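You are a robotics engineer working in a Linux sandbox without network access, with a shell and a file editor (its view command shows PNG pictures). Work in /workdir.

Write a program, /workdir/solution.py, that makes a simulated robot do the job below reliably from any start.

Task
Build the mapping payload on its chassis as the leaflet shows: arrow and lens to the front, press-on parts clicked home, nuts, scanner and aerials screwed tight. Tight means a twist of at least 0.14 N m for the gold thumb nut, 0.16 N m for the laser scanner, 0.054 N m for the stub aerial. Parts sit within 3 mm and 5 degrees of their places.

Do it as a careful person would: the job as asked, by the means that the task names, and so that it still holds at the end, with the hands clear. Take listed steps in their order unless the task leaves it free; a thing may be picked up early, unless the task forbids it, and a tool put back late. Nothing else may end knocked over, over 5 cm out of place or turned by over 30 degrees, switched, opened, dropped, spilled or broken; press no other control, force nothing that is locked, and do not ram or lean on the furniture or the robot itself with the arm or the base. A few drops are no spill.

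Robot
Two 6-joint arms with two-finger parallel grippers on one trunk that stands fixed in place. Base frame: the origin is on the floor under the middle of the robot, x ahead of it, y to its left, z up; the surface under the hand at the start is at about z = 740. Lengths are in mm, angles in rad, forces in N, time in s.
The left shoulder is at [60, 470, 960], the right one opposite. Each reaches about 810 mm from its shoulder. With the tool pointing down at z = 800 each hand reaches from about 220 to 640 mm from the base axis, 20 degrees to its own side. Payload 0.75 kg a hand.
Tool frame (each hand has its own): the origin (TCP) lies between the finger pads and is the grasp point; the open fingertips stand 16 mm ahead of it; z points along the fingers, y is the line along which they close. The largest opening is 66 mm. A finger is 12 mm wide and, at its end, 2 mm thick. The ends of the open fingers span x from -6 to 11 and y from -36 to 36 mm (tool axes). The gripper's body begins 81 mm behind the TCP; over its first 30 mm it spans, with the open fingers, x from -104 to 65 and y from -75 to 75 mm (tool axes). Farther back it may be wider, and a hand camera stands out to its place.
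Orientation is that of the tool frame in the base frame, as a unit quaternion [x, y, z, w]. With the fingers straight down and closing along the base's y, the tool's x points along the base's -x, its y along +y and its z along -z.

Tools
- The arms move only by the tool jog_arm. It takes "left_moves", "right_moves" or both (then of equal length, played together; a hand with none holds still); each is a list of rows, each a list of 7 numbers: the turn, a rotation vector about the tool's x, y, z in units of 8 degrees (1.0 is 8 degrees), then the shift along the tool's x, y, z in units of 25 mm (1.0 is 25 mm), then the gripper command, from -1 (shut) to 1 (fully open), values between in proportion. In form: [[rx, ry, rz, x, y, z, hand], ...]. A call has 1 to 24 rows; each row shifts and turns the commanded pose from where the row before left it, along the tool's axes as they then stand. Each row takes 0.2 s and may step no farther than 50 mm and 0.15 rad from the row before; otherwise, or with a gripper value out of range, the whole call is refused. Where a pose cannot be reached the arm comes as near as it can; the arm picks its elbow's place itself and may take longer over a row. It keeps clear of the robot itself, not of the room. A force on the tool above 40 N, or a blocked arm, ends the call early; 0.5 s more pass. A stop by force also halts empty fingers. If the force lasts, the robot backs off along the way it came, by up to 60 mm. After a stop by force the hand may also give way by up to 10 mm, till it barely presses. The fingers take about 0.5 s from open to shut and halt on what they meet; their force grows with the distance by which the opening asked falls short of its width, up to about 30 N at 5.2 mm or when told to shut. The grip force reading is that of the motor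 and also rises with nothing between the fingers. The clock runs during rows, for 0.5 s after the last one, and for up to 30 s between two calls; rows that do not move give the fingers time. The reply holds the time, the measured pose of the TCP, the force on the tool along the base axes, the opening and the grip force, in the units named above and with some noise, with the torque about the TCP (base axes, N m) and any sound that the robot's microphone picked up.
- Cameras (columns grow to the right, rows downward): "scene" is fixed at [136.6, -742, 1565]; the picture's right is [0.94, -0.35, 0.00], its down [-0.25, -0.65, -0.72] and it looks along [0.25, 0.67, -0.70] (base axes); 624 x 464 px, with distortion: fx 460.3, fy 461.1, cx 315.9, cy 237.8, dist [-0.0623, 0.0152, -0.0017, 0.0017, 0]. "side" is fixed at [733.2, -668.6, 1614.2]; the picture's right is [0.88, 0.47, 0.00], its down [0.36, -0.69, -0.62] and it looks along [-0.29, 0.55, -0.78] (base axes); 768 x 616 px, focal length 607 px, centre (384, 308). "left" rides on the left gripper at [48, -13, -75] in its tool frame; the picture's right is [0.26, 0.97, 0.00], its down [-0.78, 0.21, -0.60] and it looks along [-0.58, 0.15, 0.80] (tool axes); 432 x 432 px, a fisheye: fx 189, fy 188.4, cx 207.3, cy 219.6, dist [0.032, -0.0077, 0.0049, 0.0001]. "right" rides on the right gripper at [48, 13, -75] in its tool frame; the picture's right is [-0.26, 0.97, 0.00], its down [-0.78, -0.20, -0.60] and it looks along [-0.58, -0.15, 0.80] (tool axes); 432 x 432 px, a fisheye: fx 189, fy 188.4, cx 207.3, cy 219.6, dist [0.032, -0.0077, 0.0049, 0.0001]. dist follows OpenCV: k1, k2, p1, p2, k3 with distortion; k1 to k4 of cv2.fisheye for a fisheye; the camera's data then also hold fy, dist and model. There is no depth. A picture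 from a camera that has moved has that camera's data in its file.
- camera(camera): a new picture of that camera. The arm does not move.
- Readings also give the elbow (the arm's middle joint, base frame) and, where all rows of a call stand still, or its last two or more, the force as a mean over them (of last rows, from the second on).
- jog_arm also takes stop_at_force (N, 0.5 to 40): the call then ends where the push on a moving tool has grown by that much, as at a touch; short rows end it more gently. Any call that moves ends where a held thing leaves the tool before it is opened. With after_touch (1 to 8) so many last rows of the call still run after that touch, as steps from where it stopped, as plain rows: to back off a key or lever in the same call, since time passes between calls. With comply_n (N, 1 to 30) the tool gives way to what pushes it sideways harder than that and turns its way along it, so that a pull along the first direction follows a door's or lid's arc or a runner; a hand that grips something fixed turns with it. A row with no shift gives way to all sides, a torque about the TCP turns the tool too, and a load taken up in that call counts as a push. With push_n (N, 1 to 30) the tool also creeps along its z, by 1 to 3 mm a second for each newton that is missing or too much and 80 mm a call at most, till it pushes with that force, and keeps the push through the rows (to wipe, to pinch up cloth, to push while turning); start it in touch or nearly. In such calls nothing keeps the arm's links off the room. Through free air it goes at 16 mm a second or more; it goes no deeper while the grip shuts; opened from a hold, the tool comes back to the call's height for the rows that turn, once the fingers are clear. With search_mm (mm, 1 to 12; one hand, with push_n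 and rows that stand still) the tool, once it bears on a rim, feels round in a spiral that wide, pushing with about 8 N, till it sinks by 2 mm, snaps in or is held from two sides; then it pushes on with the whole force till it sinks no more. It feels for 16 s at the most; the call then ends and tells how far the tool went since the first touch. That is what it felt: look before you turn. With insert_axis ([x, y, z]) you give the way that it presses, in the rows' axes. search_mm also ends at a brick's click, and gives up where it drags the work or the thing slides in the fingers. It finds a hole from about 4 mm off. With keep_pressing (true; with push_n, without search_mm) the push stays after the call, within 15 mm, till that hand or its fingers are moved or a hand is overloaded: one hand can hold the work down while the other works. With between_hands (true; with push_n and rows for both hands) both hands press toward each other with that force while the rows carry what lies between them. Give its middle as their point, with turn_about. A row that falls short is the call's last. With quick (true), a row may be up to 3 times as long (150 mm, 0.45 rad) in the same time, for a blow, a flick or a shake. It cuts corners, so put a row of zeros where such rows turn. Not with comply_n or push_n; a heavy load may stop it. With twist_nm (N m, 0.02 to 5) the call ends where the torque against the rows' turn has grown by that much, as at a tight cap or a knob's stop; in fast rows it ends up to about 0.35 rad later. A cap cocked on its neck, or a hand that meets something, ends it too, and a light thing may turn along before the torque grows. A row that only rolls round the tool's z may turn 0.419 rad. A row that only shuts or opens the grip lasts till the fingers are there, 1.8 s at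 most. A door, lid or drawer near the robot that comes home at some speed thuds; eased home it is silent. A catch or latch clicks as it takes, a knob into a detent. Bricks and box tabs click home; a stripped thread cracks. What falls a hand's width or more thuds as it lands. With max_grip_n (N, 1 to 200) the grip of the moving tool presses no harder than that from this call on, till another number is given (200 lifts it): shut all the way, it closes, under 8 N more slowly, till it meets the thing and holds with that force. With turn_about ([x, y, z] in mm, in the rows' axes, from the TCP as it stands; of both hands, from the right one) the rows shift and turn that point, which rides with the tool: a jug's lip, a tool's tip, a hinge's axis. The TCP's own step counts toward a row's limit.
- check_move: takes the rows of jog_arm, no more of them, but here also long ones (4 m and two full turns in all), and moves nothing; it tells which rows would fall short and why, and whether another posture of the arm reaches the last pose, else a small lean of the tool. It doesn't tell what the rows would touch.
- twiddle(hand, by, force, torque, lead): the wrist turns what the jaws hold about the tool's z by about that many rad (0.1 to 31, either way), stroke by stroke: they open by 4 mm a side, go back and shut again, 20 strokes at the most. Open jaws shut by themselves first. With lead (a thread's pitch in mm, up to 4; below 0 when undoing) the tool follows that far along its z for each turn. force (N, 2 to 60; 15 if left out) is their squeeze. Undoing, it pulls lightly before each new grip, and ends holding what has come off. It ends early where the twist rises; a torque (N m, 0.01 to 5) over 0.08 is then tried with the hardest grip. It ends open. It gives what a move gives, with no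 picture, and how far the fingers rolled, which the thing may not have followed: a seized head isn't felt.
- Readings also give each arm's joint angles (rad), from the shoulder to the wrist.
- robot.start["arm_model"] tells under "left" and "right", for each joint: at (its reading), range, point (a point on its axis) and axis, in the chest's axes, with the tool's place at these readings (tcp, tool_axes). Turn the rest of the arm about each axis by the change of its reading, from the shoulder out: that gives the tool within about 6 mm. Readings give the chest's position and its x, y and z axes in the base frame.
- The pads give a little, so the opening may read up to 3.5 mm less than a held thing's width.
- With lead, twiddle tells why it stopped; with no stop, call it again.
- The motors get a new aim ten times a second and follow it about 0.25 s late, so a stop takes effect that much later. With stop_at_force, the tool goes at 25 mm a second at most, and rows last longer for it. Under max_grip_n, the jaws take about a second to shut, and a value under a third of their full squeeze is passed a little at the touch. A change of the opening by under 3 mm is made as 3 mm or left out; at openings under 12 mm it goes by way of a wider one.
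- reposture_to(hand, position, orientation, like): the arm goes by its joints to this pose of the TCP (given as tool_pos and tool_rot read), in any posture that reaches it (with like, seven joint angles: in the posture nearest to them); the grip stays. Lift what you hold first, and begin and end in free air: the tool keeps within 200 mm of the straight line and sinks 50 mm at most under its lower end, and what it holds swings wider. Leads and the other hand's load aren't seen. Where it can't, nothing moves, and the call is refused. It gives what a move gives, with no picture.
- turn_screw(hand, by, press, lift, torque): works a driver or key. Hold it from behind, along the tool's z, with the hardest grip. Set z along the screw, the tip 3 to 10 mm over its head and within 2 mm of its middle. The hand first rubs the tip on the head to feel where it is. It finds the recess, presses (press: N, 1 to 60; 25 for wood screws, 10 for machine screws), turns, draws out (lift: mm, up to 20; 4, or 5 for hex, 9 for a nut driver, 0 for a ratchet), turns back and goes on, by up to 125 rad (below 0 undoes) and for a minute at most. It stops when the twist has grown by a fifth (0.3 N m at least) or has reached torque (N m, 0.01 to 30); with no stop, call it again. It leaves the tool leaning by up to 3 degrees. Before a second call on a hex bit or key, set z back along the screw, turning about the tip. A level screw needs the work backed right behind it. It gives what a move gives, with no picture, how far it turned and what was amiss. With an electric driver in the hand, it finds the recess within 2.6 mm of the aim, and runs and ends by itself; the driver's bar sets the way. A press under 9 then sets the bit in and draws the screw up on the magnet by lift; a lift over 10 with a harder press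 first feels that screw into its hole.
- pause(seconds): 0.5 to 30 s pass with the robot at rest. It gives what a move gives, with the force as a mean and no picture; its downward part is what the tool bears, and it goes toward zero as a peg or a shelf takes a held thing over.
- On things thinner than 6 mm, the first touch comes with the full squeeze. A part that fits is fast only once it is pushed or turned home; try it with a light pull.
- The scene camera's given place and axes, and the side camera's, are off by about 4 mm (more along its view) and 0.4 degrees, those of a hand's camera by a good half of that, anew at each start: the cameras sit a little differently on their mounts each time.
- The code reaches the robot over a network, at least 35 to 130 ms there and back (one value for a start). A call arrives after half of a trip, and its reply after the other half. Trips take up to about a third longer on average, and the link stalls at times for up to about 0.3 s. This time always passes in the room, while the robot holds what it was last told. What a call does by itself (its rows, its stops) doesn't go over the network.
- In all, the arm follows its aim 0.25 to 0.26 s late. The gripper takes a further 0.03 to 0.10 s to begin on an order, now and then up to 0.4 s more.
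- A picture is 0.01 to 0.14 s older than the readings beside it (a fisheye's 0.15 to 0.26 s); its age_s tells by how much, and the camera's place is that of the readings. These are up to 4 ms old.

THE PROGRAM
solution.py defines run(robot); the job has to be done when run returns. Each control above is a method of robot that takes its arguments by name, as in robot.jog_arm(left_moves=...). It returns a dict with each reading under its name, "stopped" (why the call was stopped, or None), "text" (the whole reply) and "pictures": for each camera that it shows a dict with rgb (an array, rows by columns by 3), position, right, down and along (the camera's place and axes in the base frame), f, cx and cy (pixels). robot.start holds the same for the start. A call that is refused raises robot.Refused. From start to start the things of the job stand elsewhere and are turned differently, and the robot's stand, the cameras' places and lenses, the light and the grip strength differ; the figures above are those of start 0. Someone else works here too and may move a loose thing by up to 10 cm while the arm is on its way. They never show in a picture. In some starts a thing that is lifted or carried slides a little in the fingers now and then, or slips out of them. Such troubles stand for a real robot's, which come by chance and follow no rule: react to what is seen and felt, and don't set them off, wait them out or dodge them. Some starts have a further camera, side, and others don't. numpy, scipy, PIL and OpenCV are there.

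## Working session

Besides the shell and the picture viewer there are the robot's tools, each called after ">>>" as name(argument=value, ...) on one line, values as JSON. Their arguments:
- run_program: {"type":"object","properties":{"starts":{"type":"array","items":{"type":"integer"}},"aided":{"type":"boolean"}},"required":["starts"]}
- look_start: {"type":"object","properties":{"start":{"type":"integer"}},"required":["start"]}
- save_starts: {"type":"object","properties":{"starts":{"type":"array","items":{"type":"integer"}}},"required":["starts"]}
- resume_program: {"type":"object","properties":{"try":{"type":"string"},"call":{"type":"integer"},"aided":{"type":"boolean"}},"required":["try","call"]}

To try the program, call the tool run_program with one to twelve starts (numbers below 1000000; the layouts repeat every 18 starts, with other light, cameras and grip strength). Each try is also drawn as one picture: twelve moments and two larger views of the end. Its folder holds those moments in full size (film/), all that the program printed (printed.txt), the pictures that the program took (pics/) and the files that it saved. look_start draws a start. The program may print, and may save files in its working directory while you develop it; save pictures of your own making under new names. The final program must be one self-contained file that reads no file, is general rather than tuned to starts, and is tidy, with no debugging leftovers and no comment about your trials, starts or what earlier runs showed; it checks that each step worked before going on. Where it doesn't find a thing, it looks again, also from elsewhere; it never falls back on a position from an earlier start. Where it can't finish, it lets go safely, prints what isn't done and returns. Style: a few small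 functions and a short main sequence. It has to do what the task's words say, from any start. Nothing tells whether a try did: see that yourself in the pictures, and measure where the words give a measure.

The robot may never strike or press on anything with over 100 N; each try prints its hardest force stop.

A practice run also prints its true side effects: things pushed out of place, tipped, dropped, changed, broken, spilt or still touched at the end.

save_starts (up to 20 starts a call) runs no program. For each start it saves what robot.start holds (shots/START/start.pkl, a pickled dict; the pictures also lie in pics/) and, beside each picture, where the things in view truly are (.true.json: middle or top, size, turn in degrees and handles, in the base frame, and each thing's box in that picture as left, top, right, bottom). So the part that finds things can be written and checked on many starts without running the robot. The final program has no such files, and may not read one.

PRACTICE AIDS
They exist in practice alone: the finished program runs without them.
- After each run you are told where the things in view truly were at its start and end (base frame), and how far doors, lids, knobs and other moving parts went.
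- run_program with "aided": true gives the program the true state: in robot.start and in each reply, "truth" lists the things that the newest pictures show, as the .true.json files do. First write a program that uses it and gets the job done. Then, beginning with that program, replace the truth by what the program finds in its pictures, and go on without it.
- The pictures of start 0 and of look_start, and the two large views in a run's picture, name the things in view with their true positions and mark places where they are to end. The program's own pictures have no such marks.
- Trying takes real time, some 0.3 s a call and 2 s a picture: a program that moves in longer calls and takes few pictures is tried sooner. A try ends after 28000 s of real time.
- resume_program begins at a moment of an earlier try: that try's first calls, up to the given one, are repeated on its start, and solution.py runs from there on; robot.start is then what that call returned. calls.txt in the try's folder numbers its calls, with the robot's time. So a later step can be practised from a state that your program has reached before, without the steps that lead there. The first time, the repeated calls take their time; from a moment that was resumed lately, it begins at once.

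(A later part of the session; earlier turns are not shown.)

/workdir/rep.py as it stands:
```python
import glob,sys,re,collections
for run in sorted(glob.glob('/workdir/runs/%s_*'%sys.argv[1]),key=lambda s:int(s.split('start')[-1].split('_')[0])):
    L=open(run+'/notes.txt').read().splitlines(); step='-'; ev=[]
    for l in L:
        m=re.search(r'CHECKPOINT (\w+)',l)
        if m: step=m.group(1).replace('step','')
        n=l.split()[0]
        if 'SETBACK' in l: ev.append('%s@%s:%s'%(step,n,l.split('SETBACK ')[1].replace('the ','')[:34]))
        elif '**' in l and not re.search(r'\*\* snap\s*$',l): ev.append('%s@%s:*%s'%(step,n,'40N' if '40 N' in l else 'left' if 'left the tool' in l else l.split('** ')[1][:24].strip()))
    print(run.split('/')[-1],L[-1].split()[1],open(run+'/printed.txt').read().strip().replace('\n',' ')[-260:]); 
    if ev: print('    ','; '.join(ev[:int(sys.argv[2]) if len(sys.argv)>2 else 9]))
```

>>> run_program(starts=[76,77,80,85,86,87,64,71,72,74,63,60], aided=true)

```text
start 76: the program ran to its end; ended at 2501 s after 1662 calls; force stops 0; side effects: none; picture: runs/042_start76/film.png
truly, at the start (base frame, mm): sensor deck middle [600.0, 414.0, 780.0], turned 104.0 degrees; red heat sink middle [299.0, 47.0, 749.0], turned -67.0 degrees; orange motion sensor middle [433.0, 177.0, 750.0], turned 42.0 degrees; blue bridge middle [605.0, -198.0, 767.0], turned 15.0 degrees; blue damper middle [248.0, 115.0, 748.0], turned 93.0 degrees; blue damper middle [383.0, 193.0, 748.0], turned -128.0 degrees; blue damper middle [474.0, 163.0, 748.0], turned -79.0 degrees; blue damper middle [353.0, -22.0, 748.0], turned 70.0 degrees; computer board middle [421.0, 278.0, 748.0], turned 91.0 degrees; small fan middle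 [432.0, 361.0, 746.0], turned 145.0 degrees; white camera middle [292.0, -371.0, 751.0], turned 159.0 degrees; gold thumb nut middle [573.0, -291.0, 746.0], turned -115.0 degrees; gold thumb nut middle [437.0, -343.0, 746.0], turned -126.0 degrees; laser scanner middle [556.0, -424.0, 766.0], turned -93.0 degrees; red data drive middle [474.0, -166.0, 746.0], turned 43.0 degrees; stub aerial middle [522.0, -301.0, 787.0], turned -90.0 degrees
truly, at the end (base frame, mm): sensor deck middle [505.0, 0.0, 814.0], turned -90.0 degrees; red heat sink middle [505.0, 0.0, 805.0], turned 89.0 degrees; orange motion sensor middle [505.0, 79.0, 796.0], turned -90.0 degrees; blue bridge middle [505.0, 0.0, 813.0], turned 90.0 degrees; blue damper middle [486.0, -96.0, 777.0], turned -105.0 degrees; blue damper middle [486.0, 96.0, 777.0], turned 101.0 degrees; blue damper middle [524.0, 96.0, 777.0], turned 88.0 degrees; blue damper middle [524.0, -96.0, 777.0], turned -119.0 degrees; computer board middle [505.0, 0.0, 795.0], turned 90.0 degrees; small fan middle [505.0, 0.0, 816.0], turned -1.0 degrees; white camera middle [497.0, -78.0, 801.0], turned -89.0 degrees; gold thumb nut middle [505.0, 56.0, 839.0], turned -141.0 degrees; gold thumb nut middle [505.0, -56.0, 839.0], turned -40.0 degrees; laser scanner middle [505.0, 0.0, 858.0], turned -62.0 degrees; red data drive middle [451.0, 0.0, 788.0], turned 90.0 degrees; stub aerial middle [563.0, 62.0, 810.0], turned -167.0 degrees
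Setback: the heat sink is not where it was.
setbacks [('heat sink', 1)] clicks 0 cpu 117

start 77: the program ran to its end; ended at 2587 s after 1687 calls; force stops 0; side effects: none; picture: runs/042_start77/film.png
truly, at the start (base frame, mm): sensor deck middle [631.0, 209.0, 774.0], turned -177.0 degrees; red heat sink middle [307.0, 165.0, 749.0], turned -165.0 degrees; orange motion sensor middle [383.0, 324.0, 750.0], turned -22.0 degrees; blue bridge middle [580.0, -388.0, 767.0], turned 177.0 degrees; blue damper middle [563.0, 376.0, 748.0], turned -157.0 degrees; blue damper middle [479.0, 286.0, 748.0], turned 4.0 degrees; blue damper middle [353.0, 283.0, 748.0], turned 11.0 degrees; blue damper middle [286.0, -111.0, 748.0], turned -52.0 degrees; computer board middle [304.0, 4.0, 748.0], turned -106.0 degrees; small fan middle [591.0, 463.0, 746.0], turned 144.0 degrees; white camera middle [547.0, -208.0, 751.0], turned 30.0 degrees; gold thumb nut middle [431.0, -270.0, 746.0], turned -97.0 degrees; gold thumb nut middle [337.0, -372.0, 746.0], turned -96.0 degrees; laser scanner middle [496.0, -502.0, 766.0], turned -126.0 degrees; red data drive middle [373.0, -248.0, 746.0], turned 0.0 degrees; stub aerial middle [472.0, -351.0, 787.0], turned -90.0 degrees
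truly, at the end (base frame, mm): sensor deck middle [455.0, -50.0, 814.0], turned -90.0 degrees; red heat sink middle [455.0, -51.0, 805.0], turned -90.0 degrees; orange motion sensor middle [455.0, 29.0, 796.0], turned -90.0 degrees; blue bridge middle [455.0, -50.0, 813.0], turned -90.0 degrees; blue damper middle [436.0, -146.0, 777.0], turned 153.0 degrees; blue damper middle [474.0, 46.0, 777.0], turned 126.0 degrees; blue damper middle [474.0, -146.0, 777.0], turned -90.0 degrees; blue damper middle [436.0, 46.0, 777.0], turned -106.0 degrees; computer board middle [455.0, -51.0, 795.0], turned -90.0 degrees; small fan middle [455.0, -51.0, 816.0], turned 0.0 degrees; white camera middle [447.0, -128.0, 801.0], turned -89.0 degrees; gold thumb nut middle [455.0, 6.0, 839.0], turned -176.0 degrees; gold thumb nut middle [455.0, -106.0, 839.0], turned 1.0 degrees; laser scanner middle [455.0, -50.0, 858.0], turned 53.0 degrees; red data drive middle [401.0, -50.0, 788.0], turned 90.0 degrees; stub aerial middle [513.0, 12.0, 810.0], turned 71.0 degrees
Setback: the damper is not where it was.
Setback: the fingers do not get round the aerial.
setbacks [('aerial', 1), ('damper', 1)] clicks 0 cpu 119

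start 80: the program ran to its end; ended at 2553 s after 1652 calls; force stops 0; side effects: none; picture: runs/042_start80/film.png
truly, at the start (base frame, mm): sensor deck middle [528.0, 402.0, 783.0], turned 92.0 degrees; red heat sink middle [424.0, 345.0, 749.0], turned 40.0 degrees; orange motion sensor middle [342.0, 450.0, 750.0], turned -161.0 degrees; blue bridge middle [714.0, -199.0, 767.0], turned 96.0 degrees; blue damper middle [421.0, 257.0, 748.0], turned -148.0 degrees; blue damper middle [316.0, 79.0, 748.0], turned 31.0 degrees; blue damper middle [345.0, -62.0, 748.0], turned 153.0 degrees; blue damper middle [337.0, 28.0, 748.0], turned -119.0 degrees; computer board middle [573.0, 122.0, 748.0], turned -62.0 degrees; small fan middle [629.0, 325.0, 746.0], turned 52.0 degrees; white camera middle [585.0, -204.0, 751.0], turned -148.0 degrees; gold thumb nut middle [437.0, -113.0, 746.0], turned -77.0 degrees; gold thumb nut middle [534.0, -326.0, 746.0], turned 24.0 degrees; laser scanner middle [330.0, -317.0, 766.0], turned -115.0 degrees; red data drive middle [411.0, -196.0, 746.0], turned -174.0 degrees; stub aerial middle [472.0, -251.0, 787.0], turned -90.0 degrees
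truly, at the end (base frame, mm): sensor deck middle [455.0, 50.0, 814.0], turned -90.0 degrees; red heat sink middle [455.0, 50.0, 805.0], turned 90.0 degrees; orange motion sensor middle [455.0, 130.0, 796.0], turned -90.0 degrees; blue bridge middle [455.0, 50.0, 813.0], turned -90.0 degrees; blue damper middle [474.0, 146.0, 777.0], turned 29.0 degrees; blue damper middle [436.0, 146.0, 777.0], turned 73.0 degrees; blue damper middle [474.0, -46.0, 777.0], turned -120.0 degrees; blue damper middle [436.0, -46.0, 777.0], turned 178.0 degrees; computer board middle [455.0, 50.0, 795.0], turned -90.0 degrees; small fan middle [455.0, 50.0, 816.0], turned 0.0 degrees; white camera middle [447.0, -28.0, 801.0], turned -90.0 degrees; gold thumb nut middle [455.0, -6.0, 839.0], turned -118.0 degrees; gold thumb nut middle [455.0, 106.0, 839.0], turned 26.0 degrees; laser scanner middle [455.0, 50.0, 858.0], turned 54.0 degrees; red data drive middle [401.0, 50.0, 788.0], turned 91.0 degrees; stub aerial middle [513.0, 112.0, 810.0], turned 91.0 degrees
setbacks [] clicks 0 cpu 115

start 85: the program ran to its end; ended at 2547 s after 1692 calls; force stops 0; side effects: none; picture: runs/042_start85/film.png
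truly, at the start (base frame, mm): sensor deck middle [550.0, 235.0, 783.0], turned -90.0 degrees; red heat sink middle [338.0, -56.0, 749.0], turned 63.0 degrees; orange motion sensor middle [445.0, 420.0, 750.0], turned -5.0 degrees; blue bridge middle [567.0, -165.0, 767.0], turned -82.0 degrees; blue damper middle [324.0, 86.0, 748.0], turned -132.0 degrees; blue damper middle [366.0, 208.0, 748.0], turned 82.0 degrees; blue damper middle [399.0, 131.0, 748.0], turned -154.0 degrees; blue damper middle [405.0, 242.0, 748.0], turned 54.0 degrees; computer board middle [375.0, 358.0, 748.0], turned 178.0 degrees; small fan middle [268.0, 323.0, 746.0], turned -15.0 degrees; white camera middle [354.0, -249.0, 751.0], turned -6.0 degrees; gold thumb nut middle [445.0, -278.0, 746.0], turned -61.0 degrees; gold thumb nut middle [318.0, -296.0, 746.0], turned -119.0 degrees; laser scanner middle [284.0, -470.0, 766.0], turned 91.0 degrees; red data drive middle [469.0, -587.0, 746.0], turned -63.0 degrees; stub aerial middle [472.0, -351.0, 787.0], turned -90.0 degrees
truly, at the end (base frame, mm): sensor deck middle [455.0, -50.0, 814.0], turned -90.0 degrees; red heat sink middle [455.0, -50.0, 805.0], turned 90.0 degrees; orange motion sensor middle [455.0, 29.0, 796.0], turned -90.0 degrees; blue bridge middle [455.0, -50.0, 813.0], turned -90.0 degrees; blue damper middle [436.0, 46.0, 777.0], turned 172.0 degrees; blue damper middle [474.0, -146.0, 777.0], turned -50.0 degrees; blue damper middle [474.0, 46.0, 777.0], turned 124.0 degrees; blue damper middle [436.0, -146.0, 777.0], turned 136.0 degrees; computer board middle [455.0, -50.0, 795.0], turned -90.0 degrees; small fan middle [455.0, -50.0, 816.0], turned 90.0 degrees; white camera middle [447.0,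 -128.0, 801.0], turned -89.0 degrees; gold thumb nut middle [455.0, -106.0, 839.0], turned -80.0 degrees; gold thumb nut middle [455.0, 6.0, 839.0], turned 12.0 degrees; laser scanner middle [455.0, -50.0, 858.0], turned -62.0 degrees; red data drive middle [401.0, -50.0, 788.0], turned 90.0 degrees; stub aerial middle [513.0, 12.0, 810.0], turned -152.0 degrees
Setback: the heat sink slipped out of the fingers.
Setback: the camera slipped out of the fingers.
Setback: the nut slipped out of the fingers.
setbacks [('heat sink', 1), ('camera', 1), ('nut', 1)] clicks 0 cpu 131

start 86: the program ran to its end; ended at 3053 s after 2030 calls; force stops 0; side effects: none; picture: runs/042_start86/film.png
truly, at the start (base frame, mm): sensor deck middle [673.0, 316.0, 780.0], turned -32.0 degrees; red heat sink middle [316.0, 362.0, 749.0], turned -98.0 degrees; orange motion sensor middle [526.0, 203.0, 750.0], turned 75.0 degrees; blue bridge middle [623.0, -327.0, 767.0], turned 66.0 degrees; blue damper middle [561.0, 162.0, 748.0], turned -164.0 degrees; blue damper middle [655.0, 94.0, 748.0], turned 123.0 degrees; blue damper middle [509.0, 277.0, 748.0], turned -53.0 degrees; blue damper middle [389.0, 51.0, 748.0], turned 58.0 degrees; computer board middle [312.0, 239.0, 748.0], turned -165.0 degrees; small fan middle [324.0, 54.0, 746.0], turned -18.0 degrees; white camera middle [349.0, -14.0, 751.0], turned -127.0 degrees; gold thumb nut middle [369.0, -181.0, 746.0], turned -78.0 degrees; gold thumb nut middle [464.0, -406.0, 746.0], turned -92.0 degrees; laser scanner middle [396.0, -419.0, 766.0], turned -101.0 degrees; red data drive middle [395.0, -288.0, 746.0], turned 102.0 degrees; stub aerial middle [522.0, -301.0, 787.0], turned -90.0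 degrees
truly, at the end (base frame, mm): sensor deck middle [505.0, 0.0, 814.0], turned -90.0 degrees; red heat sink middle [505.0, -1.0, 805.0], turned 90.0 degrees; orange motion sensor middle [506.0, 78.0, 796.0], turned -90.0 degrees; blue bridge middle [506.0, 0.0, 813.0], turned 90.0 degrees; blue damper middle [524.0, 96.0, 777.0], turned 88.0 degrees; blue damper middle [524.0, -96.0, 777.0], turned -137.0 degrees; blue damper middle [486.0, -96.0, 777.0], turned 138.0 degrees; blue damper middle [486.0, 96.0, 777.0], turned 92.0 degrees; computer board middle [505.0, 0.0, 795.0], turned -90.0 degrees; small fan middle [505.0, -1.0, 816.0], turned 0.0 degrees; white camera middle [497.0, -78.0, 801.0], turned -90.0 degrees; gold thumb nut middle [505.0, -56.0, 839.0], turned 164.0 degrees; gold thumb nut middle [505.0, 56.0, 839.0], turned -75.0 degrees; laser scanner middle [506.0, 0.0, 858.0], turned -102.0 degrees; red data drive middle [451.0, 0.0, 788.0], turned 90.0 degrees; stub aerial middle [563.0, 62.0, 810.0], turned -157.0 degrees
Setback: the fingers do not get round the aerial.
Setback: the fingers do not get round the aerial.
Setback: the fingers do not get round the aerial.
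Setback: the left arm was held up.
Setback: the aerial does not get tight.
setbacks [('aerial', 5)] clicks 0 cpu 121

start 87: the program ran to its end; ended at 2434 s after 1637 calls; force stops 0; side effects: none; picture: runs/042_start87/film.png
truly, at the start (base frame, mm): sensor deck middle [602.0, 95.0, 771.0], turned 80.0 degrees; red heat sink middle [569.0, 364.0, 749.0], turned -95.0 degrees; orange motion sensor middle [388.0, 282.0, 750.0], turned 8.0 degrees; blue bridge middle [457.0, -257.0, 767.0], turned -116.0 degrees; blue damper middle [397.0, 199.0, 748.0], turned 132.0 degrees; blue damper middle [327.0, 19.0, 748.0], turned 173.0 degrees; blue damper middle [608.0, 255.0, 748.0], turned 147.0 degrees; blue damper middle [471.0, 404.0, 748.0], turned 108.0 degrees; computer board middle [272.0, 420.0, 748.0], turned 168.0 degrees; small fan middle [216.0, 297.0, 746.0], turned -149.0 degrees; white camera middle [495.0, -467.0, 751.0], turned -89.0 degrees; gold thumb nut middle [273.0, -314.0, 746.0], turned -17.0 degrees; gold thumb nut middle [399.0, -363.0, 746.0], turned -92.0 degrees; laser scanner middle [298.0, -415.0, 766.0], turned -124.0 degrees; red data drive middle [356.0, -246.0, 746.0], turned 57.0 degrees; stub aerial middle [472.0, -351.0, 787.0], turned -90.0 degrees
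truly, at the end (base frame, mm): sensor deck middle [455.0, -50.0, 814.0], turned -90.0 degrees; red heat sink middle [455.0, -50.0, 805.0], turned -90.0 degrees; orange motion sensor middle [455.0, 29.0, 796.0], turned -90.0 degrees; blue bridge middle [455.0, -50.0, 813.0], turned -90.0 degrees; blue damper middle [436.0, 46.0, 777.0], turned 160.0 degrees; blue damper middle [474.0, 46.0, 777.0], turned 96.0 degrees; blue damper middle [474.0, -146.0, 777.0], turned -33.0 degrees; blue damper middle [436.0, -146.0, 777.0], turned 147.0 degrees; computer board middle [455.0, -50.0, 795.0], turned -90.0 degrees; small fan middle [455.0, -50.0, 816.0], turned -90.0 degrees; white camera middle [447.0, -128.0, 801.0], turned -90.0 degrees; gold thumb nut middle [455.0, 6.0, 839.0], turned -111.0 degrees; gold thumb nut middle [455.0, -106.0, 839.0], turned 23.0 degrees; laser scanner middle [455.0, -50.0, 858.0], turned 40.0 degrees; red data drive middle [401.0, -50.0, 788.0], turned 90.0 degrees; stub aerial middle [513.0, 12.0, 810.0], turned 168.0 degrees
Setback: the damper is not where it was.
setbacks [('damper', 1)] clicks 0 cpu 115

start 64: the program ran to its end; ended at 1073 s after 755 calls; force stops 0; side effects: none; picture: runs/042_start64/film.png
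truly, at the start (base frame, mm): sensor deck middle [645.0, 381.0, 782.0], turned 93.0 degrees; red heat sink middle [344.0, 228.0, 749.0], turned 108.0 degrees; orange motion sensor middle [491.0, 402.0, 750.0], turned -146.0 degrees; blue bridge middle [683.0, -156.0, 767.0], turned -59.0 degrees; blue damper middle [551.0, 333.0, 748.0], turned 153.0 degrees; blue damper middle [551.0, 471.0, 748.0], turned 80.0 degrees; blue damper middle [333.0, 453.0, 748.0], turned 86.0 degrees; blue damper middle [470.0, 172.0, 748.0], turned 168.0 degrees; computer board middle [407.0, -51.0, 748.0], turned 79.0 degrees; small fan middle [666.0, 98.0, 746.0], turned 88.0 degrees; white camera middle [431.0, -265.0, 751.0], turned -32.0 degrees; gold thumb nut middle [507.0, -311.0, 746.0], turned -62.0 degrees; gold thumb nut middle [399.0, -316.0, 746.0], turned -65.0 degrees; laser scanner middle [387.0, -442.0, 766.0], turned -121.0 degrees; red data drive middle [456.0, -197.0, 746.0], turned 62.0 degrees; stub aerial middle [572.0, -301.0, 787.0], turned -90.0 degrees
truly, at the end (base frame, mm): sensor deck middle [555.0, 0.0, 814.0], turned -90.0 degrees; red heat sink middle [555.0, 0.0, 805.0], turned -90.0 degrees; orange motion sensor middle [491.0, 402.0, 750.0], turned -146.0 degrees; blue bridge middle [683.0, -156.0, 767.0], turned -59.0 degrees; blue damper middle [536.0, 96.0, 777.0], turned 118.0 degrees; blue damper middle [574.0, -96.0, 777.0], turned -102.0 degrees; blue damper middle [536.0, -96.0, 777.0], turned 63.0 degrees; blue damper middle [574.0, 96.0, 777.0], turned 102.0 degrees; computer board middle [555.0, 0.0, 795.0], turned 90.0 degrees; small fan middle [666.0, 98.0, 746.0], turned 88.0 degrees; white camera middle [431.0, -265.0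, 751.0], turned -32.0 degrees; gold thumb nut middle [507.0, -311.0, 746.0], turned -62.0 degrees; gold thumb nut middle [399.0, -316.0, 746.0], turned -65.0 degrees; laser scanner middle [387.0, -442.0, 766.0], turned -121.0 degrees; red data drive middle [456.0, -197.0, 746.0], turned 62.0 degrees; stub aerial middle [572.0, -301.0, 787.0], turned -90.0 degrees
Setback: the fingers do not get round the fan.
Setback: the fingers do not get round the fan.
Setback: the damper is not where it was.
Setback: the deck slipped out of the fingers.
Setback: the deck slipped out of the fingers.
Setback: the fingers do not get round the fan.
Setback: there is no way to grip the fan.
Setback: there is no way to grip the fan.
Setback: there is no way to grip the fan.
Setback: there is no way to grip the fan.
Setback: there is no way to grip the fan.
Setback: there is no way to grip the fan.
Setback: there is no way to grip the fan.
Setback: there is no way to grip the fan.
Setback: there is no way to grip the fan.
Setback: there is no way to grip the fan.
Setback: there is no way to grip the fan.
FAILED at 7 fan
setbacks [('deck', 2), ('fan', 14), ('damper', 1)] clicks 0 cpu 121

start 71: the program ran to its end; ended at 3087 s after 1955 calls; force stops 0; side effects: none; picture: runs/042_start71/film.png
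truly, at the start (base frame, mm): sensor deck middle [659.0, 197.0, 783.0], turned 93.0 degrees; red heat sink middle [455.0, 186.0, 749.0], turned 11.0 degrees; orange motion sensor middle [552.0, 118.0, 750.0], turned 12.0 degrees; blue bridge middle [632.0, -198.0, 767.0], turned -175.0 degrees; blue damper middle [550.0, 316.0, 748.0], turned -168.0 degrees; blue damper middle [349.0, 130.0, 748.0], turned -61.0 degrees; blue damper middle [387.0, 256.0, 748.0], turned 95.0 degrees; blue damper middle [424.0, 47.0, 748.0], turned 16.0 degrees; computer board middle [550.0, 189.0, 748.0], turned -61.0 degrees; small fan middle [519.0, 368.0, 746.0], turned 110.0 degrees; white camera middle [432.0, -508.0, 751.0], turned -140.0 degrees; gold thumb nut middle [395.0, -285.0, 746.0], turned -109.0 degrees; gold thumb nut middle [503.0, -292.0, 746.0], turned 99.0 degrees; laser scanner middle [413.0, -378.0, 766.0], turned -93.0 degrees; red data drive middle [669.0, -417.0, 746.0], turned -164.0 degrees; stub aerial middle [572.0, -351.0, 787.0], turned -90.0 degrees
truly, at the end (base frame, mm): sensor deck middle [555.0, -50.0, 814.0], turned -90.0 degrees; red heat sink middle [555.0, -50.0, 805.0], turned 90.0 degrees; orange motion sensor middle [555.0, 29.0, 796.0], turned -91.0 degrees; blue bridge middle [555.0, -50.0, 813.0], turned -90.0 degrees; blue damper middle [536.0, -146.0, 777.0], turned -125.0 degrees; blue damper middle [536.0, 46.0, 777.0], turned -148.0 degrees; blue damper middle [574.0, -146.0, 777.0], turned 62.0 degrees; blue damper middle [574.0, 46.0, 777.0], turned 105.0 degrees; computer board middle [555.0, -50.0, 795.0], turned -90.0 degrees; small fan middle [555.0, -50.0, 816.0], turned 90.0 degrees; white camera middle [547.0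, -128.0, 801.0], turned -90.0 degrees; gold thumb nut middle [555.0, 6.0, 839.0], turned -42.0 degrees; gold thumb nut middle [555.0, -106.0, 839.0], turned -172.0 degrees; laser scanner middle [555.0, -50.0, 858.0], turned -94.0 degrees; red data drive middle [501.0, -50.0, 788.0], turned 90.0 degrees; stub aerial middle [613.0, 12.0, 810.0], turned -154.0 degrees
Setback: the marker does not click.
setbacks [('marker', 1)] clicks 0 cpu 117

start 72: the program ran to its end; ended at 2676 s after 1714 calls; force stops 0; side effects: none; picture: runs/042_start72/film.png
truly, at the start (base frame, mm): sensor deck middle [596.0, 382.0, 779.0], turned 176.0 degrees; red heat sink middle [701.0, 282.0, 749.0], turned 84.0 degrees; orange motion sensor middle [409.0, 74.0, 750.0], turned 35.0 degrees; blue bridge middle [611.0, -342.0, 767.0], turned 112.0 degrees; blue damper middle [461.0, 256.0, 748.0], turned 61.0 degrees; blue damper middle [345.0, 76.0, 748.0], turned -128.0 degrees; blue damper middle [366.0, -8.0, 748.0], turned 154.0 degrees; blue damper middle [425.0, -153.0, 748.0], turned 68.0 degrees; computer board middle [295.0, 274.0, 748.0], turned -167.0 degrees; small fan middle [565.0, 511.0, 746.0], turned 76.0 degrees; white camera middle [646.0, -216.0, 751.0], turned -41.0 degrees; gold thumb nut middle [474.0, -240.0, 746.0], turned -82.0 degrees; gold thumb nut middle [393.0, -316.0, 746.0], turned -82.0 degrees; laser scanner middle [492.0, -461.0, 766.0], turned -62.0 degrees; red data drive middle [265.0, -179.0, 746.0], turned 53.0 degrees; stub aerial middle [522.0, -301.0, 787.0], turned -90.0 degrees
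truly, at the end (base frame, mm): sensor deck middle [505.0, 0.0, 814.0], turned -90.0 degrees; red heat sink middle [505.0, 0.0, 805.0], turned 90.0 degrees; orange motion sensor middle [506.0, 79.0, 796.0], turned -90.0 degrees; blue bridge middle [505.0, 0.0, 813.0], turned -90.0 degrees; blue damper middle [524.0, 96.0, 777.0], turned 111.0 degrees; blue damper middle [486.0, 96.0, 777.0], turned 85.0 degrees; blue damper middle [486.0, -96.0, 777.0], turned -94.0 degrees; blue damper middle [524.0, -96.0, 777.0], turned -87.0 degrees; computer board middle [505.0, 0.0, 795.0], turned -90.0 degrees; small fan middle [505.0, 0.0, 816.0], turned -90.0 degrees; white camera middle [497.0, -78.0, 801.0], turned -89.0 degrees; gold thumb nut middle [505.0, -56.0, 839.0], turned 17.0 degrees; gold thumb nut middle [505.0, 56.0, 839.0], turned 163.0 degrees; laser scanner middle [505.0, 0.0, 858.0], turned -50.0 degrees; red data drive middle [451.0, 0.0, 788.0], turned 91.0 degrees; stub aerial middle [563.0, 62.0, 810.0], turned -17.0 degrees
Setback: the board is not where it was.
setbacks [('board', 1)] clicks 0 cpu 119

start 74: the program ran to its end; ended at 2143 s after 1321 calls; force stops 0; side effects: none; picture: runs/042_start74/film.png
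truly, at the start (base frame, mm): sensor deck middle [559.0, 369.0, 779.0], turned 92.0 degrees; red heat sink middle [270.0, 201.0, 749.0], turned -88.0 degrees; orange motion sensor middle [477.0, 432.0, 750.0], turned 46.0 degrees; blue bridge middle [515.0, -225.0, 767.0], turned -17.0 degrees; blue damper middle [604.0, 188.0, 748.0], turned -56.0 degrees; blue damper middle [316.0, 40.0, 748.0], turned -49.0 degrees; blue damper middle [226.0, 288.0, 748.0], turned -71.0 degrees; blue damper middle [575.0, -96.0, 748.0], turned 69.0 degrees; computer board middle [448.0, 141.0, 748.0], turned -138.0 degrees; small fan middle [473.0, 236.0, 746.0], turned -163.0 degrees; white camera middle [384.0, -285.0, 751.0], turned -112.0 degrees; gold thumb nut middle [317.0, -286.0, 746.0], turned -103.0 degrees; gold thumb nut middle [331.0, -359.0, 746.0], turned 157.0 degrees; laser scanner middle [529.0, -458.0, 766.0], turned -96.0 degrees; red data drive middle [240.0, -28.0, 746.0], turned 117.0 degrees; stub aerial middle [472.0, -351.0, 787.0], turned -90.0 degrees
truly, at the end (base frame, mm): sensor deck middle [378.0, -53.0, 794.0], turned -130.0 degrees; red heat sink middle [383.0, -58.0, 797.0], turned 51.0 degrees; orange motion sensor middle [327.0, 11.0, 751.0], turned 5.0 degrees; blue bridge middle [379.0, -53.0, 794.0], turned 50.0 degrees; blue damper middle [474.0, -146.0, 777.0], turned 60.0 degrees; blue damper middle [474.0, 46.0, 777.0], turned 128.0 degrees; blue damper middle [436.0, -146.0, 777.0], turned 152.0 degrees; blue damper middle [436.0, 46.0, 777.0], turned -156.0 degrees; computer board middle [390.0, -66.0, 801.0], turned -130.0 degrees; small fan middle [376.0, -51.0, 793.0], turned -6.0 degrees; white camera middle [341.0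, -120.0, 771.0], turned -130.0 degrees; gold thumb nut middle [328.0, -78.0, 769.0], turned 151.0 degrees; gold thumb nut middle [397.0, 5.0, 798.0], turned -140.0 degrees; laser scanner middle [350.0, -23.0, 776.0], turned 147.0 degrees; red data drive middle [240.0, -28.0, 746.0], turned 117.0 degrees; stub aerial middle [472.0, -351.0, 787.0], turned -90.0 degrees
Setback: the scanner slipped out of the fingers.
Setback: the scanner has left its thread.
Setback: the fingers missed the scanner.
Setback: the scanner is not where it was.
Setback: the scanner is not where it was.
Setback: the scanner is not where it was.
Setback: the fingers missed the scanner.
Setback: the fingers missed the scanner.
Setback: the scanner is not where it was.
Setback: the scanner is not where it was.
Setback: the scanner is not where it was.
Setback: the scanner is not where it was.
FAILED at 13 scanner
setbacks [('scanner', 12)] clicks 0 cpu 127

start 63: the program ran to its end; ended at 699 s after 466 calls; force stops 0; side effects: none; picture: runs/042_start63/film.png
truly, at the start (base frame, mm): sensor deck middle [600.0, 335.0, 783.0], turned -90.0 degrees; red heat sink middle [429.0, 576.0, 749.0], turned -131.0 degrees; orange motion sensor middle [301.0, 84.0, 750.0], turned -80.0 degrees; blue bridge middle [319.0, -365.0, 767.0], turned 96.0 degrees; blue damper middle [720.0, 309.0, 748.0], turned 157.0 degrees; blue damper middle [688.0, 249.0, 748.0], turned -25.0 degrees; blue damper middle [364.0, 393.0, 748.0], turned 20.0 degrees; blue damper middle [646.0, 136.0, 748.0], turned -92.0 degrees; computer board middle [497.0, 260.0, 748.0], turned 143.0 degrees; small fan middle [450.0, 341.0, 746.0], turned -70.0 degrees; white camera middle [386.0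, -58.0, 751.0], turned 80.0 degrees; gold thumb nut middle [496.0, -176.0, 746.0], turned -72.0 degrees; gold thumb nut middle [358.0, -157.0, 746.0], turned 63.0 degrees; laser scanner middle [456.0, -357.0, 766.0], turned -62.0 degrees; red data drive middle [687.0, -179.0, 746.0], turned -94.0 degrees; stub aerial middle [522.0, -251.0, 787.0], turned -90.0 degrees
truly, at the end (base frame, mm): sensor deck middle [600.0, 335.0, 783.0], turned -90.0 degrees; red heat sink middle [429.0, 576.0, 749.0], turned -131.0 degrees; orange motion sensor middle [301.0, 84.0, 750.0], turned -80.0 degrees; blue bridge middle [319.0, -365.0, 767.0], turned 96.0 degrees; blue damper middle [783.0, 316.0, 748.0], turned 75.0 degrees; blue damper middle [486.0, 146.0, 777.0], turned 74.0 degrees; blue damper middle [524.0, -46.0, 777.0], turned -149.0 degrees; blue damper middle [524.0, 146.0, 777.0], turned 119.0 degrees; computer board middle [497.0, 260.0, 748.0], turned 143.0 degrees; small fan middle [450.0, 341.0, 746.0], turned -70.0 degrees; white camera middle [386.0, -58.0, 751.0], turned 80.0 degrees; gold thumb nut middle [496.0, -176.0, 746.0], turned -72.0 degrees; gold thumb nut middle [358.0, -157.0, 746.0], turned 63.0 degrees; laser scanner middle [456.0, -357.0, 766.0], turned -62.0 degrees; red data drive middle [687.0, -179.0, 746.0], turned -94.0 degrees; stub aerial middle [522.0, -251.0, 787.0], turned -90.0 degrees
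Setback: the damper is not where it was.
Setback: there is no way to grip the damper.
Setback: the fingers missed the damper.
Setback: the fingers missed the damper.
Setback: there is no way to grip the damper.
Setback: the fingers missed the damper.
Setback: the fingers missed the damper.
Setback: there is no way to grip the damper.
Setback: there is no way to grip the damper.
Setback: there is no way to grip the damper.
Setback: there is no way to grip the damper.
Setback: there is no way to grip the damper.
Setback: there is no way to grip the damper.
Setback: there is no way to grip the damper.
Setback: there is no way to grip the damper.
FAILED at 3 damper
setbacks [('damper', 15)] clicks 0 cpu 84

start 60: the program ran to its end; ended at 2553 s after 1705 calls; force stops 1, the hardest at 40 N; side effects: none; picture: runs/042_start60/film.png
truly, at the start (base frame, mm): sensor deck middle [616.0, 322.0, 771.0], turned 89.0 degrees; red heat sink middle [342.0, 262.0, 749.0], turned 42.0 degrees; orange motion sensor middle [434.0, 271.0, 750.0], turned 25.0 degrees; blue bridge middle [615.0, -339.0, 767.0], turned 81.0 degrees; blue damper middle [307.0, 113.0, 748.0], turned 92.0 degrees; blue damper middle [428.0, 405.0, 748.0], turned 98.0 degrees; blue damper middle [565.0, 83.0, 748.0], turned 10.0 degrees; blue damper middle [609.0, 41.0, 748.0], turned -172.0 degrees; computer board middle [308.0, -38.0, 748.0], turned 18.0 degrees; small fan middle [228.0, 120.0, 746.0], turned -96.0 degrees; white camera middle [513.0, -322.0, 751.0], turned -97.0 degrees; gold thumb nut middle [421.0, -224.0, 746.0], turned 168.0 degrees; gold thumb nut middle [324.0, -261.0, 746.0], turned -121.0 degrees; laser scanner middle [317.0, -329.0, 766.0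], turned -58.0 degrees; red data drive middle [238.0, -431.0, 746.0], turned -52.0 degrees; stub aerial middle [472.0, -301.0, 787.0], turned -90.0 degrees
truly, at the end (base frame, mm): sensor deck middle [455.0, 0.0, 814.0], turned -90.0 degrees; red heat sink middle [454.0, 0.0, 805.0], turned 90.0 degrees; orange motion sensor middle [455.0, 78.0, 796.0], turned -90.0 degrees; blue bridge middle [455.0, 0.0, 813.0], turned 90.0 degrees; blue damper middle [436.0, 96.0, 777.0], turned 98.0 degrees; blue damper middle [436.0, -96.0, 777.0], turned 141.0 degrees; blue damper middle [474.0, 96.0, 777.0], turned 86.0 degrees; blue damper middle [474.0, -96.0, 777.0], turned -87.0 degrees; computer board middle [455.0, 0.0, 795.0], turned -90.0 degrees; small fan middle [454.0, 0.0, 816.0], turned 0.0 degrees; white camera middle [447.0, -78.0, 801.0], turned -90.0 degrees; gold thumb nut middle [455.0, -56.0, 839.0], turned -15.0 degrees; gold thumb nut middle [455.0, 56.0, 839.0], turned -1.0 degrees; laser scanner middle [455.0, 0.0, 858.0], turned -87.0 degrees; red data drive middle [401.0, 0.0, 788.0], turned 91.0 degrees; stub aerial middle [513.0, 62.0, 810.0], turned 142.0 degrees
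Setback: the fingers missed the aerial.
Setback: the fingers do not get round the aerial.
Setback: the right arm was held up.
Setback: the fingers do not get round the aerial.
Setback: the right arm was held up.
Setback: the right arm was held up.
Setback: the right arm was held up.
Setback: the right arm was held up.
Setback: the right arm was held up.
Setback: the right arm was held up.
Setback: the right arm was held up.
Setback: the right arm was held up.
Setback: the right arm was held up.
FAILED at 18 aerial
setbacks [('aerial', 12), ('aerial', 1)] clicks 0 cpu 116
```

```bash
cd /workdir && python3 rep.py 042 20 | cut -c1-900 | grep -v "^042.*" ; cat nt.sh; grep -n "CHECKPOINT step13" runs/042_start74/notes.txt
```

```text
     17@1381:fingers missed aerial ; 18@1628:fingers do not get round aerial ; 18@1642:right arm was held up ; 18@1674:fingers do not get round aerial ; 18@1675:*40N; 18@1677:right arm was held up ; 18@1680:right arm was held up ; 18@1683:right arm was held up ; 18@1686:right arm was held up ; 18@1689:right arm was held up ; 18@1692:right arm was held up ; 18@1695:right arm was held up ; 18@1698:right arm was held up ; 18@1701:right arm was held up 
     2@234:damper is not where it was ; 2@257:there is no way to grip damper ; 2@272:fingers missed damper ; 3@365:fingers missed damper ; 3@373:there is no way to grip damper ; 3@388:fingers missed damper ; 3@404:fingers missed damper ; 3@412:there is no way to grip damper ; 3@419:there is no way to grip damper ; 3@426:there is no way to grip damper ; 3@433:there is no way to grip damper ; 3@440:there is no way to grip damper ; 3@447:there is no way to grip damper ; 3@454:there is no way to grip damper ; 3@461:there is no way to grip damper 
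     -@114:fingers do not get round fan ; -@137:fingers do not get round fan ; 3@356:damper is not where it was ; 4@432:*left; 4@432:deck slipped out of fingers ; 4@483:*left; 4@483:deck slipped out of fingers ; 7@673:fingers do not get round fan ; 7@680:there is no way to grip fan ; 7@687:there is no way to grip fan ; 7@694:there is no way to grip fan ; 7@701:there is no way to grip fan ; 7@708:there is no way to grip fan ; 7@715:there is no way to grip fan ; 7@722:there is no way to grip fan ; 7@729:there is no way to grip fan ; 7@736:there is no way to grip fan ; 7@743:there is no way to grip fan ; 7@750:there is no way to grip fan 
     15@1472:marker does not click 
     5@341:board is not where it was 
     13@1022:*left; 13@1022:scanner slipped out of fingers ; 13@1153:scanner has left its thread ; 13@1203:*left; 13@1208:fingers missed scanner ; 13@1220:scanner is not where it was ; 13@1231:scanner is not where it was ; 13@1242:scanner is not where it was ; 13@1258:fingers missed scanner ; 13@1275:fingers missed scanner ; 13@1287:scanner is not where it was ; 13@1297:scanner is not where it was ; 13@1307:scanner is not where it was ; 13@1317:scanner is not where it was 
     6@399:heat sink is not where it was 
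     1@181:damper is not where it was ; 7@535:*pop; 17@1436:fingers do not get round aerial 
     6@458:*left; 6@458:heat sink slipped out of fingers ; 8@620:*left; 8@620:camera slipped out of fingers ; 11@805:*left; 11@805:nut slipped out of fingers 
     17@1512:fingers do not get round aerial ; 17@1588:fingers do not get round aerial ; 17@1692:fingers do not get round aerial ; 17@1695:left arm was held up ; 17@1749:aerial does not get tight 
     2@198:damper is not where it was 
#!/bin/bash
# nt.sh run from to [width]
awk -v a=$2 -v b=$3 '$1>=a && $1<=b' /workdir/runs/$1/notes.txt | grep -v " load " | sed 's/  */ /g; s/\[ /[/g' | cut -c1-${4:-190}
473:999 1591s CHECKPOINT step13 call 999
```

```bash
cd /workdir && ./nt.sh 042_start74 999 1210 210
```

```text
999 1591s look 0.60 0.52 0.56 [0.02 -0.1 0.09] TRUE [455 6 839] d[4 0 0] yaw -65(80) tilt 0(1) foot 832
999 1591s CHECKPOINT step13 call 999
1006 1602s inspect scanner 1.06 TRUE [529 -458 766] d[4 1 0] yaw -96(6) tilt 0(0) foot 740
1006 1602s PLAN scanner 2.40 right True [-0. -0. -1.] [-0.01 -0. -1. ] [459.52 -49.53 832.64] 1.00
1012 1612s settle [-1.5 0.29 -0.27]
1014 1613s settle [1.92 -0.4 2.23]
1016 1615s settle [0.83 0.37 0.6 ]
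1017 1615s at scanner right miss [1.53 0.92 1.47]
1020 1618s held 0.51 [0.15 0.16 -0.96 -0.28 -0.05 0.15] gap 54.70 of 56
1022 1622s ** None stopped in row 8 (right hand): the held thing left the tool; the commanded pose is now the measured one
1022 1622s SETBACK the scanner slipped out of the fingers 
1034 1640s search scanner 160 0.62 [547.07 -353.52 768.25]
1040 1649s inspect scanner 0.86 TRUE [566 -352 768] d[4 -1 0] yaw -87(-5) tilt 90(91) foot 729
1040 1649s PLAN scanner 12.21 right False [0. -0.09 -1. ] [0.09 0. -1. ] [320.85 -25.48 768.23] -0.02
1047 1663s settle [-0.29 0.15 -0.3 ]
1048 1663s at scanner right miss [-0.38 0.26 -0.41]
1051 1666s held 0.49 [-0.2 0.06 -0.28 -0.91 0.53 0.65] gap 51.70 of 51.96
1057 1676s set down [0.19 0.28 -0.03 0.28 0.16 -0.49]
1061 1680s lies 0.61 TRUE [311 0 768] d[5 0 0] yaw 3(-5) tilt 90(91) foot 731
1061 1680s PLAN scanner 7.29 left False [-0.12 -0.59 -0.8 ] [-0. -0.82 -0.57] [320. 0. 740.] 1.00
1070 1698s settle [1.92 -1.3 2.2 ]
1072 1700s settle [0.4 -0.85 1.11]
1073 1700s at scanner left miss [0.46 -1.8 2.47]
1076 1703s held 0.63 [-0.89 -0.3 0.15 0.19 -0.64 -0.53] gap 54.50 of 56
1083 1716s set down [-0.02 -1.7 0.45 -0.56 -0.1 0.14]
1087 1720s lies 0.63 TRUE [314 -2 766] d[5 1 0] yaw 99(80) tilt 0(0) foot 740
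1087 1720s PLAN scanner 2.95 right True [0. 0. -1.] [-0.01 -0. -1. ] [459.54 -49.52 832.6 ] 1.00
1097 1738s settle [-0.38 1.1 0.01]
1098 1738s at scanner right miss [-0.36 1.2 -0.14]
1101 1741s held 0.50 [-1.07 -0.21 -0.61 0.13 -0.28 -0.03] gap 54.40 of 56
1105 1752s look 0.62 0.55 0.50 [-6.78 -3.18 29.6 ] TRUE [452 -56 886] d[5 0 2] yaw 9(81) tilt 1(1) foot 860
1107 1754s look 0.62 0.50 0.53 [-7.11 -0.81 12.5 ] TRUE [451 -55 868] d[5 0 3] yaw 10(80) tilt 1(1) foot 841
1110 1758s land [1.13 0.44] 0.19
1120 1766s sweep 0.08 (-2.4 0.4 7.7) (-1.8 0.5 7.3) (-1.5 0.1 7.1) (-1.4 -0.2 7.1) (-1.2 -0.4 6.9) (-0.9 -0.6 7.0) (0.5 -1.6 7.4) (0.7 -1.7 7.4) (1.6 -2.7 7.6) (2.3 -3.1 7.8) (2.6 -3.7 7.9) False False
1123 1770s look 0.59 0.49 0.55 [-6.16 2.89 16.85] TRUE [450 -52 873] d[4 0 2] yaw 10(80) tilt 3(3) foot 846
1126 1775s land [1.83 -1.32] -0.97
1136 1783s sweep 1.84 (-1.7 0.5 6.5) (-1.6 0.6 6.4) (-1.0 -0.1 6.2) (-0.4 -0.6 6.2) (-0.2 -0.6 6.3) (0.3 -0.8 6.4) (0.6 -0.7 6.5) (1.1 -1.8 6.8) (1.5 -2.3 6.9) (2.8 -3.3 7.1) (3.3 -4.2 7.2) False False
1139 1787s look 0.63 0.47 0.50 [-5.69 -0.29 16.64] TRUE [452 -54 874] d[5 0 1] yaw 10(80) tilt 3(2) foot 846
1142 1790s land [1.58 -0.76] 0.39
1143 1791s sweep -1.95 (-1.9 -2.6 7.9) (-1.2 -0.6 5.6) False False
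1145 1794s sink [-0.8 -0.82 5.42] [5.64 7.82 17.38]
1146 1794s look 0.64 0.49 0.53 [-0.18 -0.75 5.46] TRUE [455 -50 863] d[5 0 1] yaw 10(80) tilt 0(0) foot 837
1148 1802s stroke 0.67 twist 0.02 -0.03 [-1.9 3.4 4.92 0.53 -0.36 0.63] [14.5 16.4 4.9] 54.40
1153 1813s look 0.55 0.19 0.19 [0.05 -0.04 4.61] TRUE [455 -46 868] d[5 -4 -5] yaw 131(-41) tilt 0(1) foot 842
1153 1813s SETBACK the scanner has left its thread 
1161 1831s inspect scanner 0.85 TRUE [455 -45 868] d[4 -1 0] yaw 131(138) tilt 0(1) foot 842
1167 1844s settle [-0.59 -0.76 -0.43]
1168 1844s at scanner right miss [-0.45 -0.63 -0.47]
1171 1854s stroke 1.33 twist 0.03 -0.02 [0.14 1.57 -1.08 0.34 -0.06 0.69] [16.5 16.6 2. ] 54.40
1176 1864s look 0.61 0.24 0.33 [-0.09 -0.2 11.11] TRUE [453 -50 867] d[7 0 2] yaw -107(-163) tilt 0(0) foot 841
1176 1864s settle [-1.89 -1.83 -0.67]
1178 1866s settle [-0.15 0.69 1.87]
1181 1876s stroke 2.00 twist 0.06 0.02 [-1.8 -1.05 -7.79 -0.66 0.94 0.35] [5.5 7.2 0.1] 54.70
1185 1887s settle [-0.45 0.23 -1.02]
1188 1897s stroke 2.67 twist 0.02 -0.03 [-1.31 -1.74 -7.29 -0.84 0.85 0.17] [-5.4 -6. -3.3] 54.70
1193 1908s look 0.61 0.19 0.26 [-0.1 -0.2 9.51] TRUE [454 -52 865] d[6 2 3] yaw 148(-58) tilt 0(0) foot 839
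1193 1908s settle [0.71 -0.31 -0.2 ]
1195 1914s stroke 2.94 twist 0.06 0.02 [1.48 -2.59 -5.17 -0.83 0.35 -0.06] [-4. -6. 8.6] 54.70
1196 1915s stroke 2.98 twist 0.07 0.02 [1.35 -2.39 -6.22 -0.86 0.32 0.38] [-11.8 -17.2 3.2] 54.70
1197 1916s stroke 3.02 twist 0.00 -0.05 [1.79 -2.47 -6.68 -0.65 0.27 0.13] [4.7 1.9 10.3] 54.90
1198 1917s stroke 3.05 twist 0.13 0.08 [1.36 -2.08 -8.69 -0.62 0.38 0.65] [6. 6.7 11.3] 55.10
1199 1918s stroke 3.09 twist 0.23 0.18 [1.53 -2.44 -9.18 -0.81 0.43 1.06] [4.7 3.2 10.8] 54.90
1200 1920s stroke 3.12 twist 0.30 0.25 [1.41 -2.63 -9.62 -0.82 0.4 1.36] [-1.3 -2.9 4.9] 55.10
1201 1921s stroke 3.16 twist 0.25 0.20 [0.87 -1.99 -10.02 -0.83 0.5 0.85] [-7.2 -7.8 2.9] 54.70
1202 1922s stroke 3.20 twist 0.22 0.17 [1.58 -2.92 -10.76 -1.07 0.77 0.66] [-14.9 -16.7 0.8] 53.30
1203 1924s ** None stopped in row 3 (right hand): the held thing left the tool; the commanded pose is now the measured one
1203 1924s stroke 3.23 twist 0.02 -0.03 [0.88 -1.56 -12.92 -0.84 0.82 -0.11] [-2.6 -1.5 -0.7] 22.10
1207 1934s settle [-0.44 0.2 0.13]
1208 1938s SETBACK the fingers missed the scanner 
```

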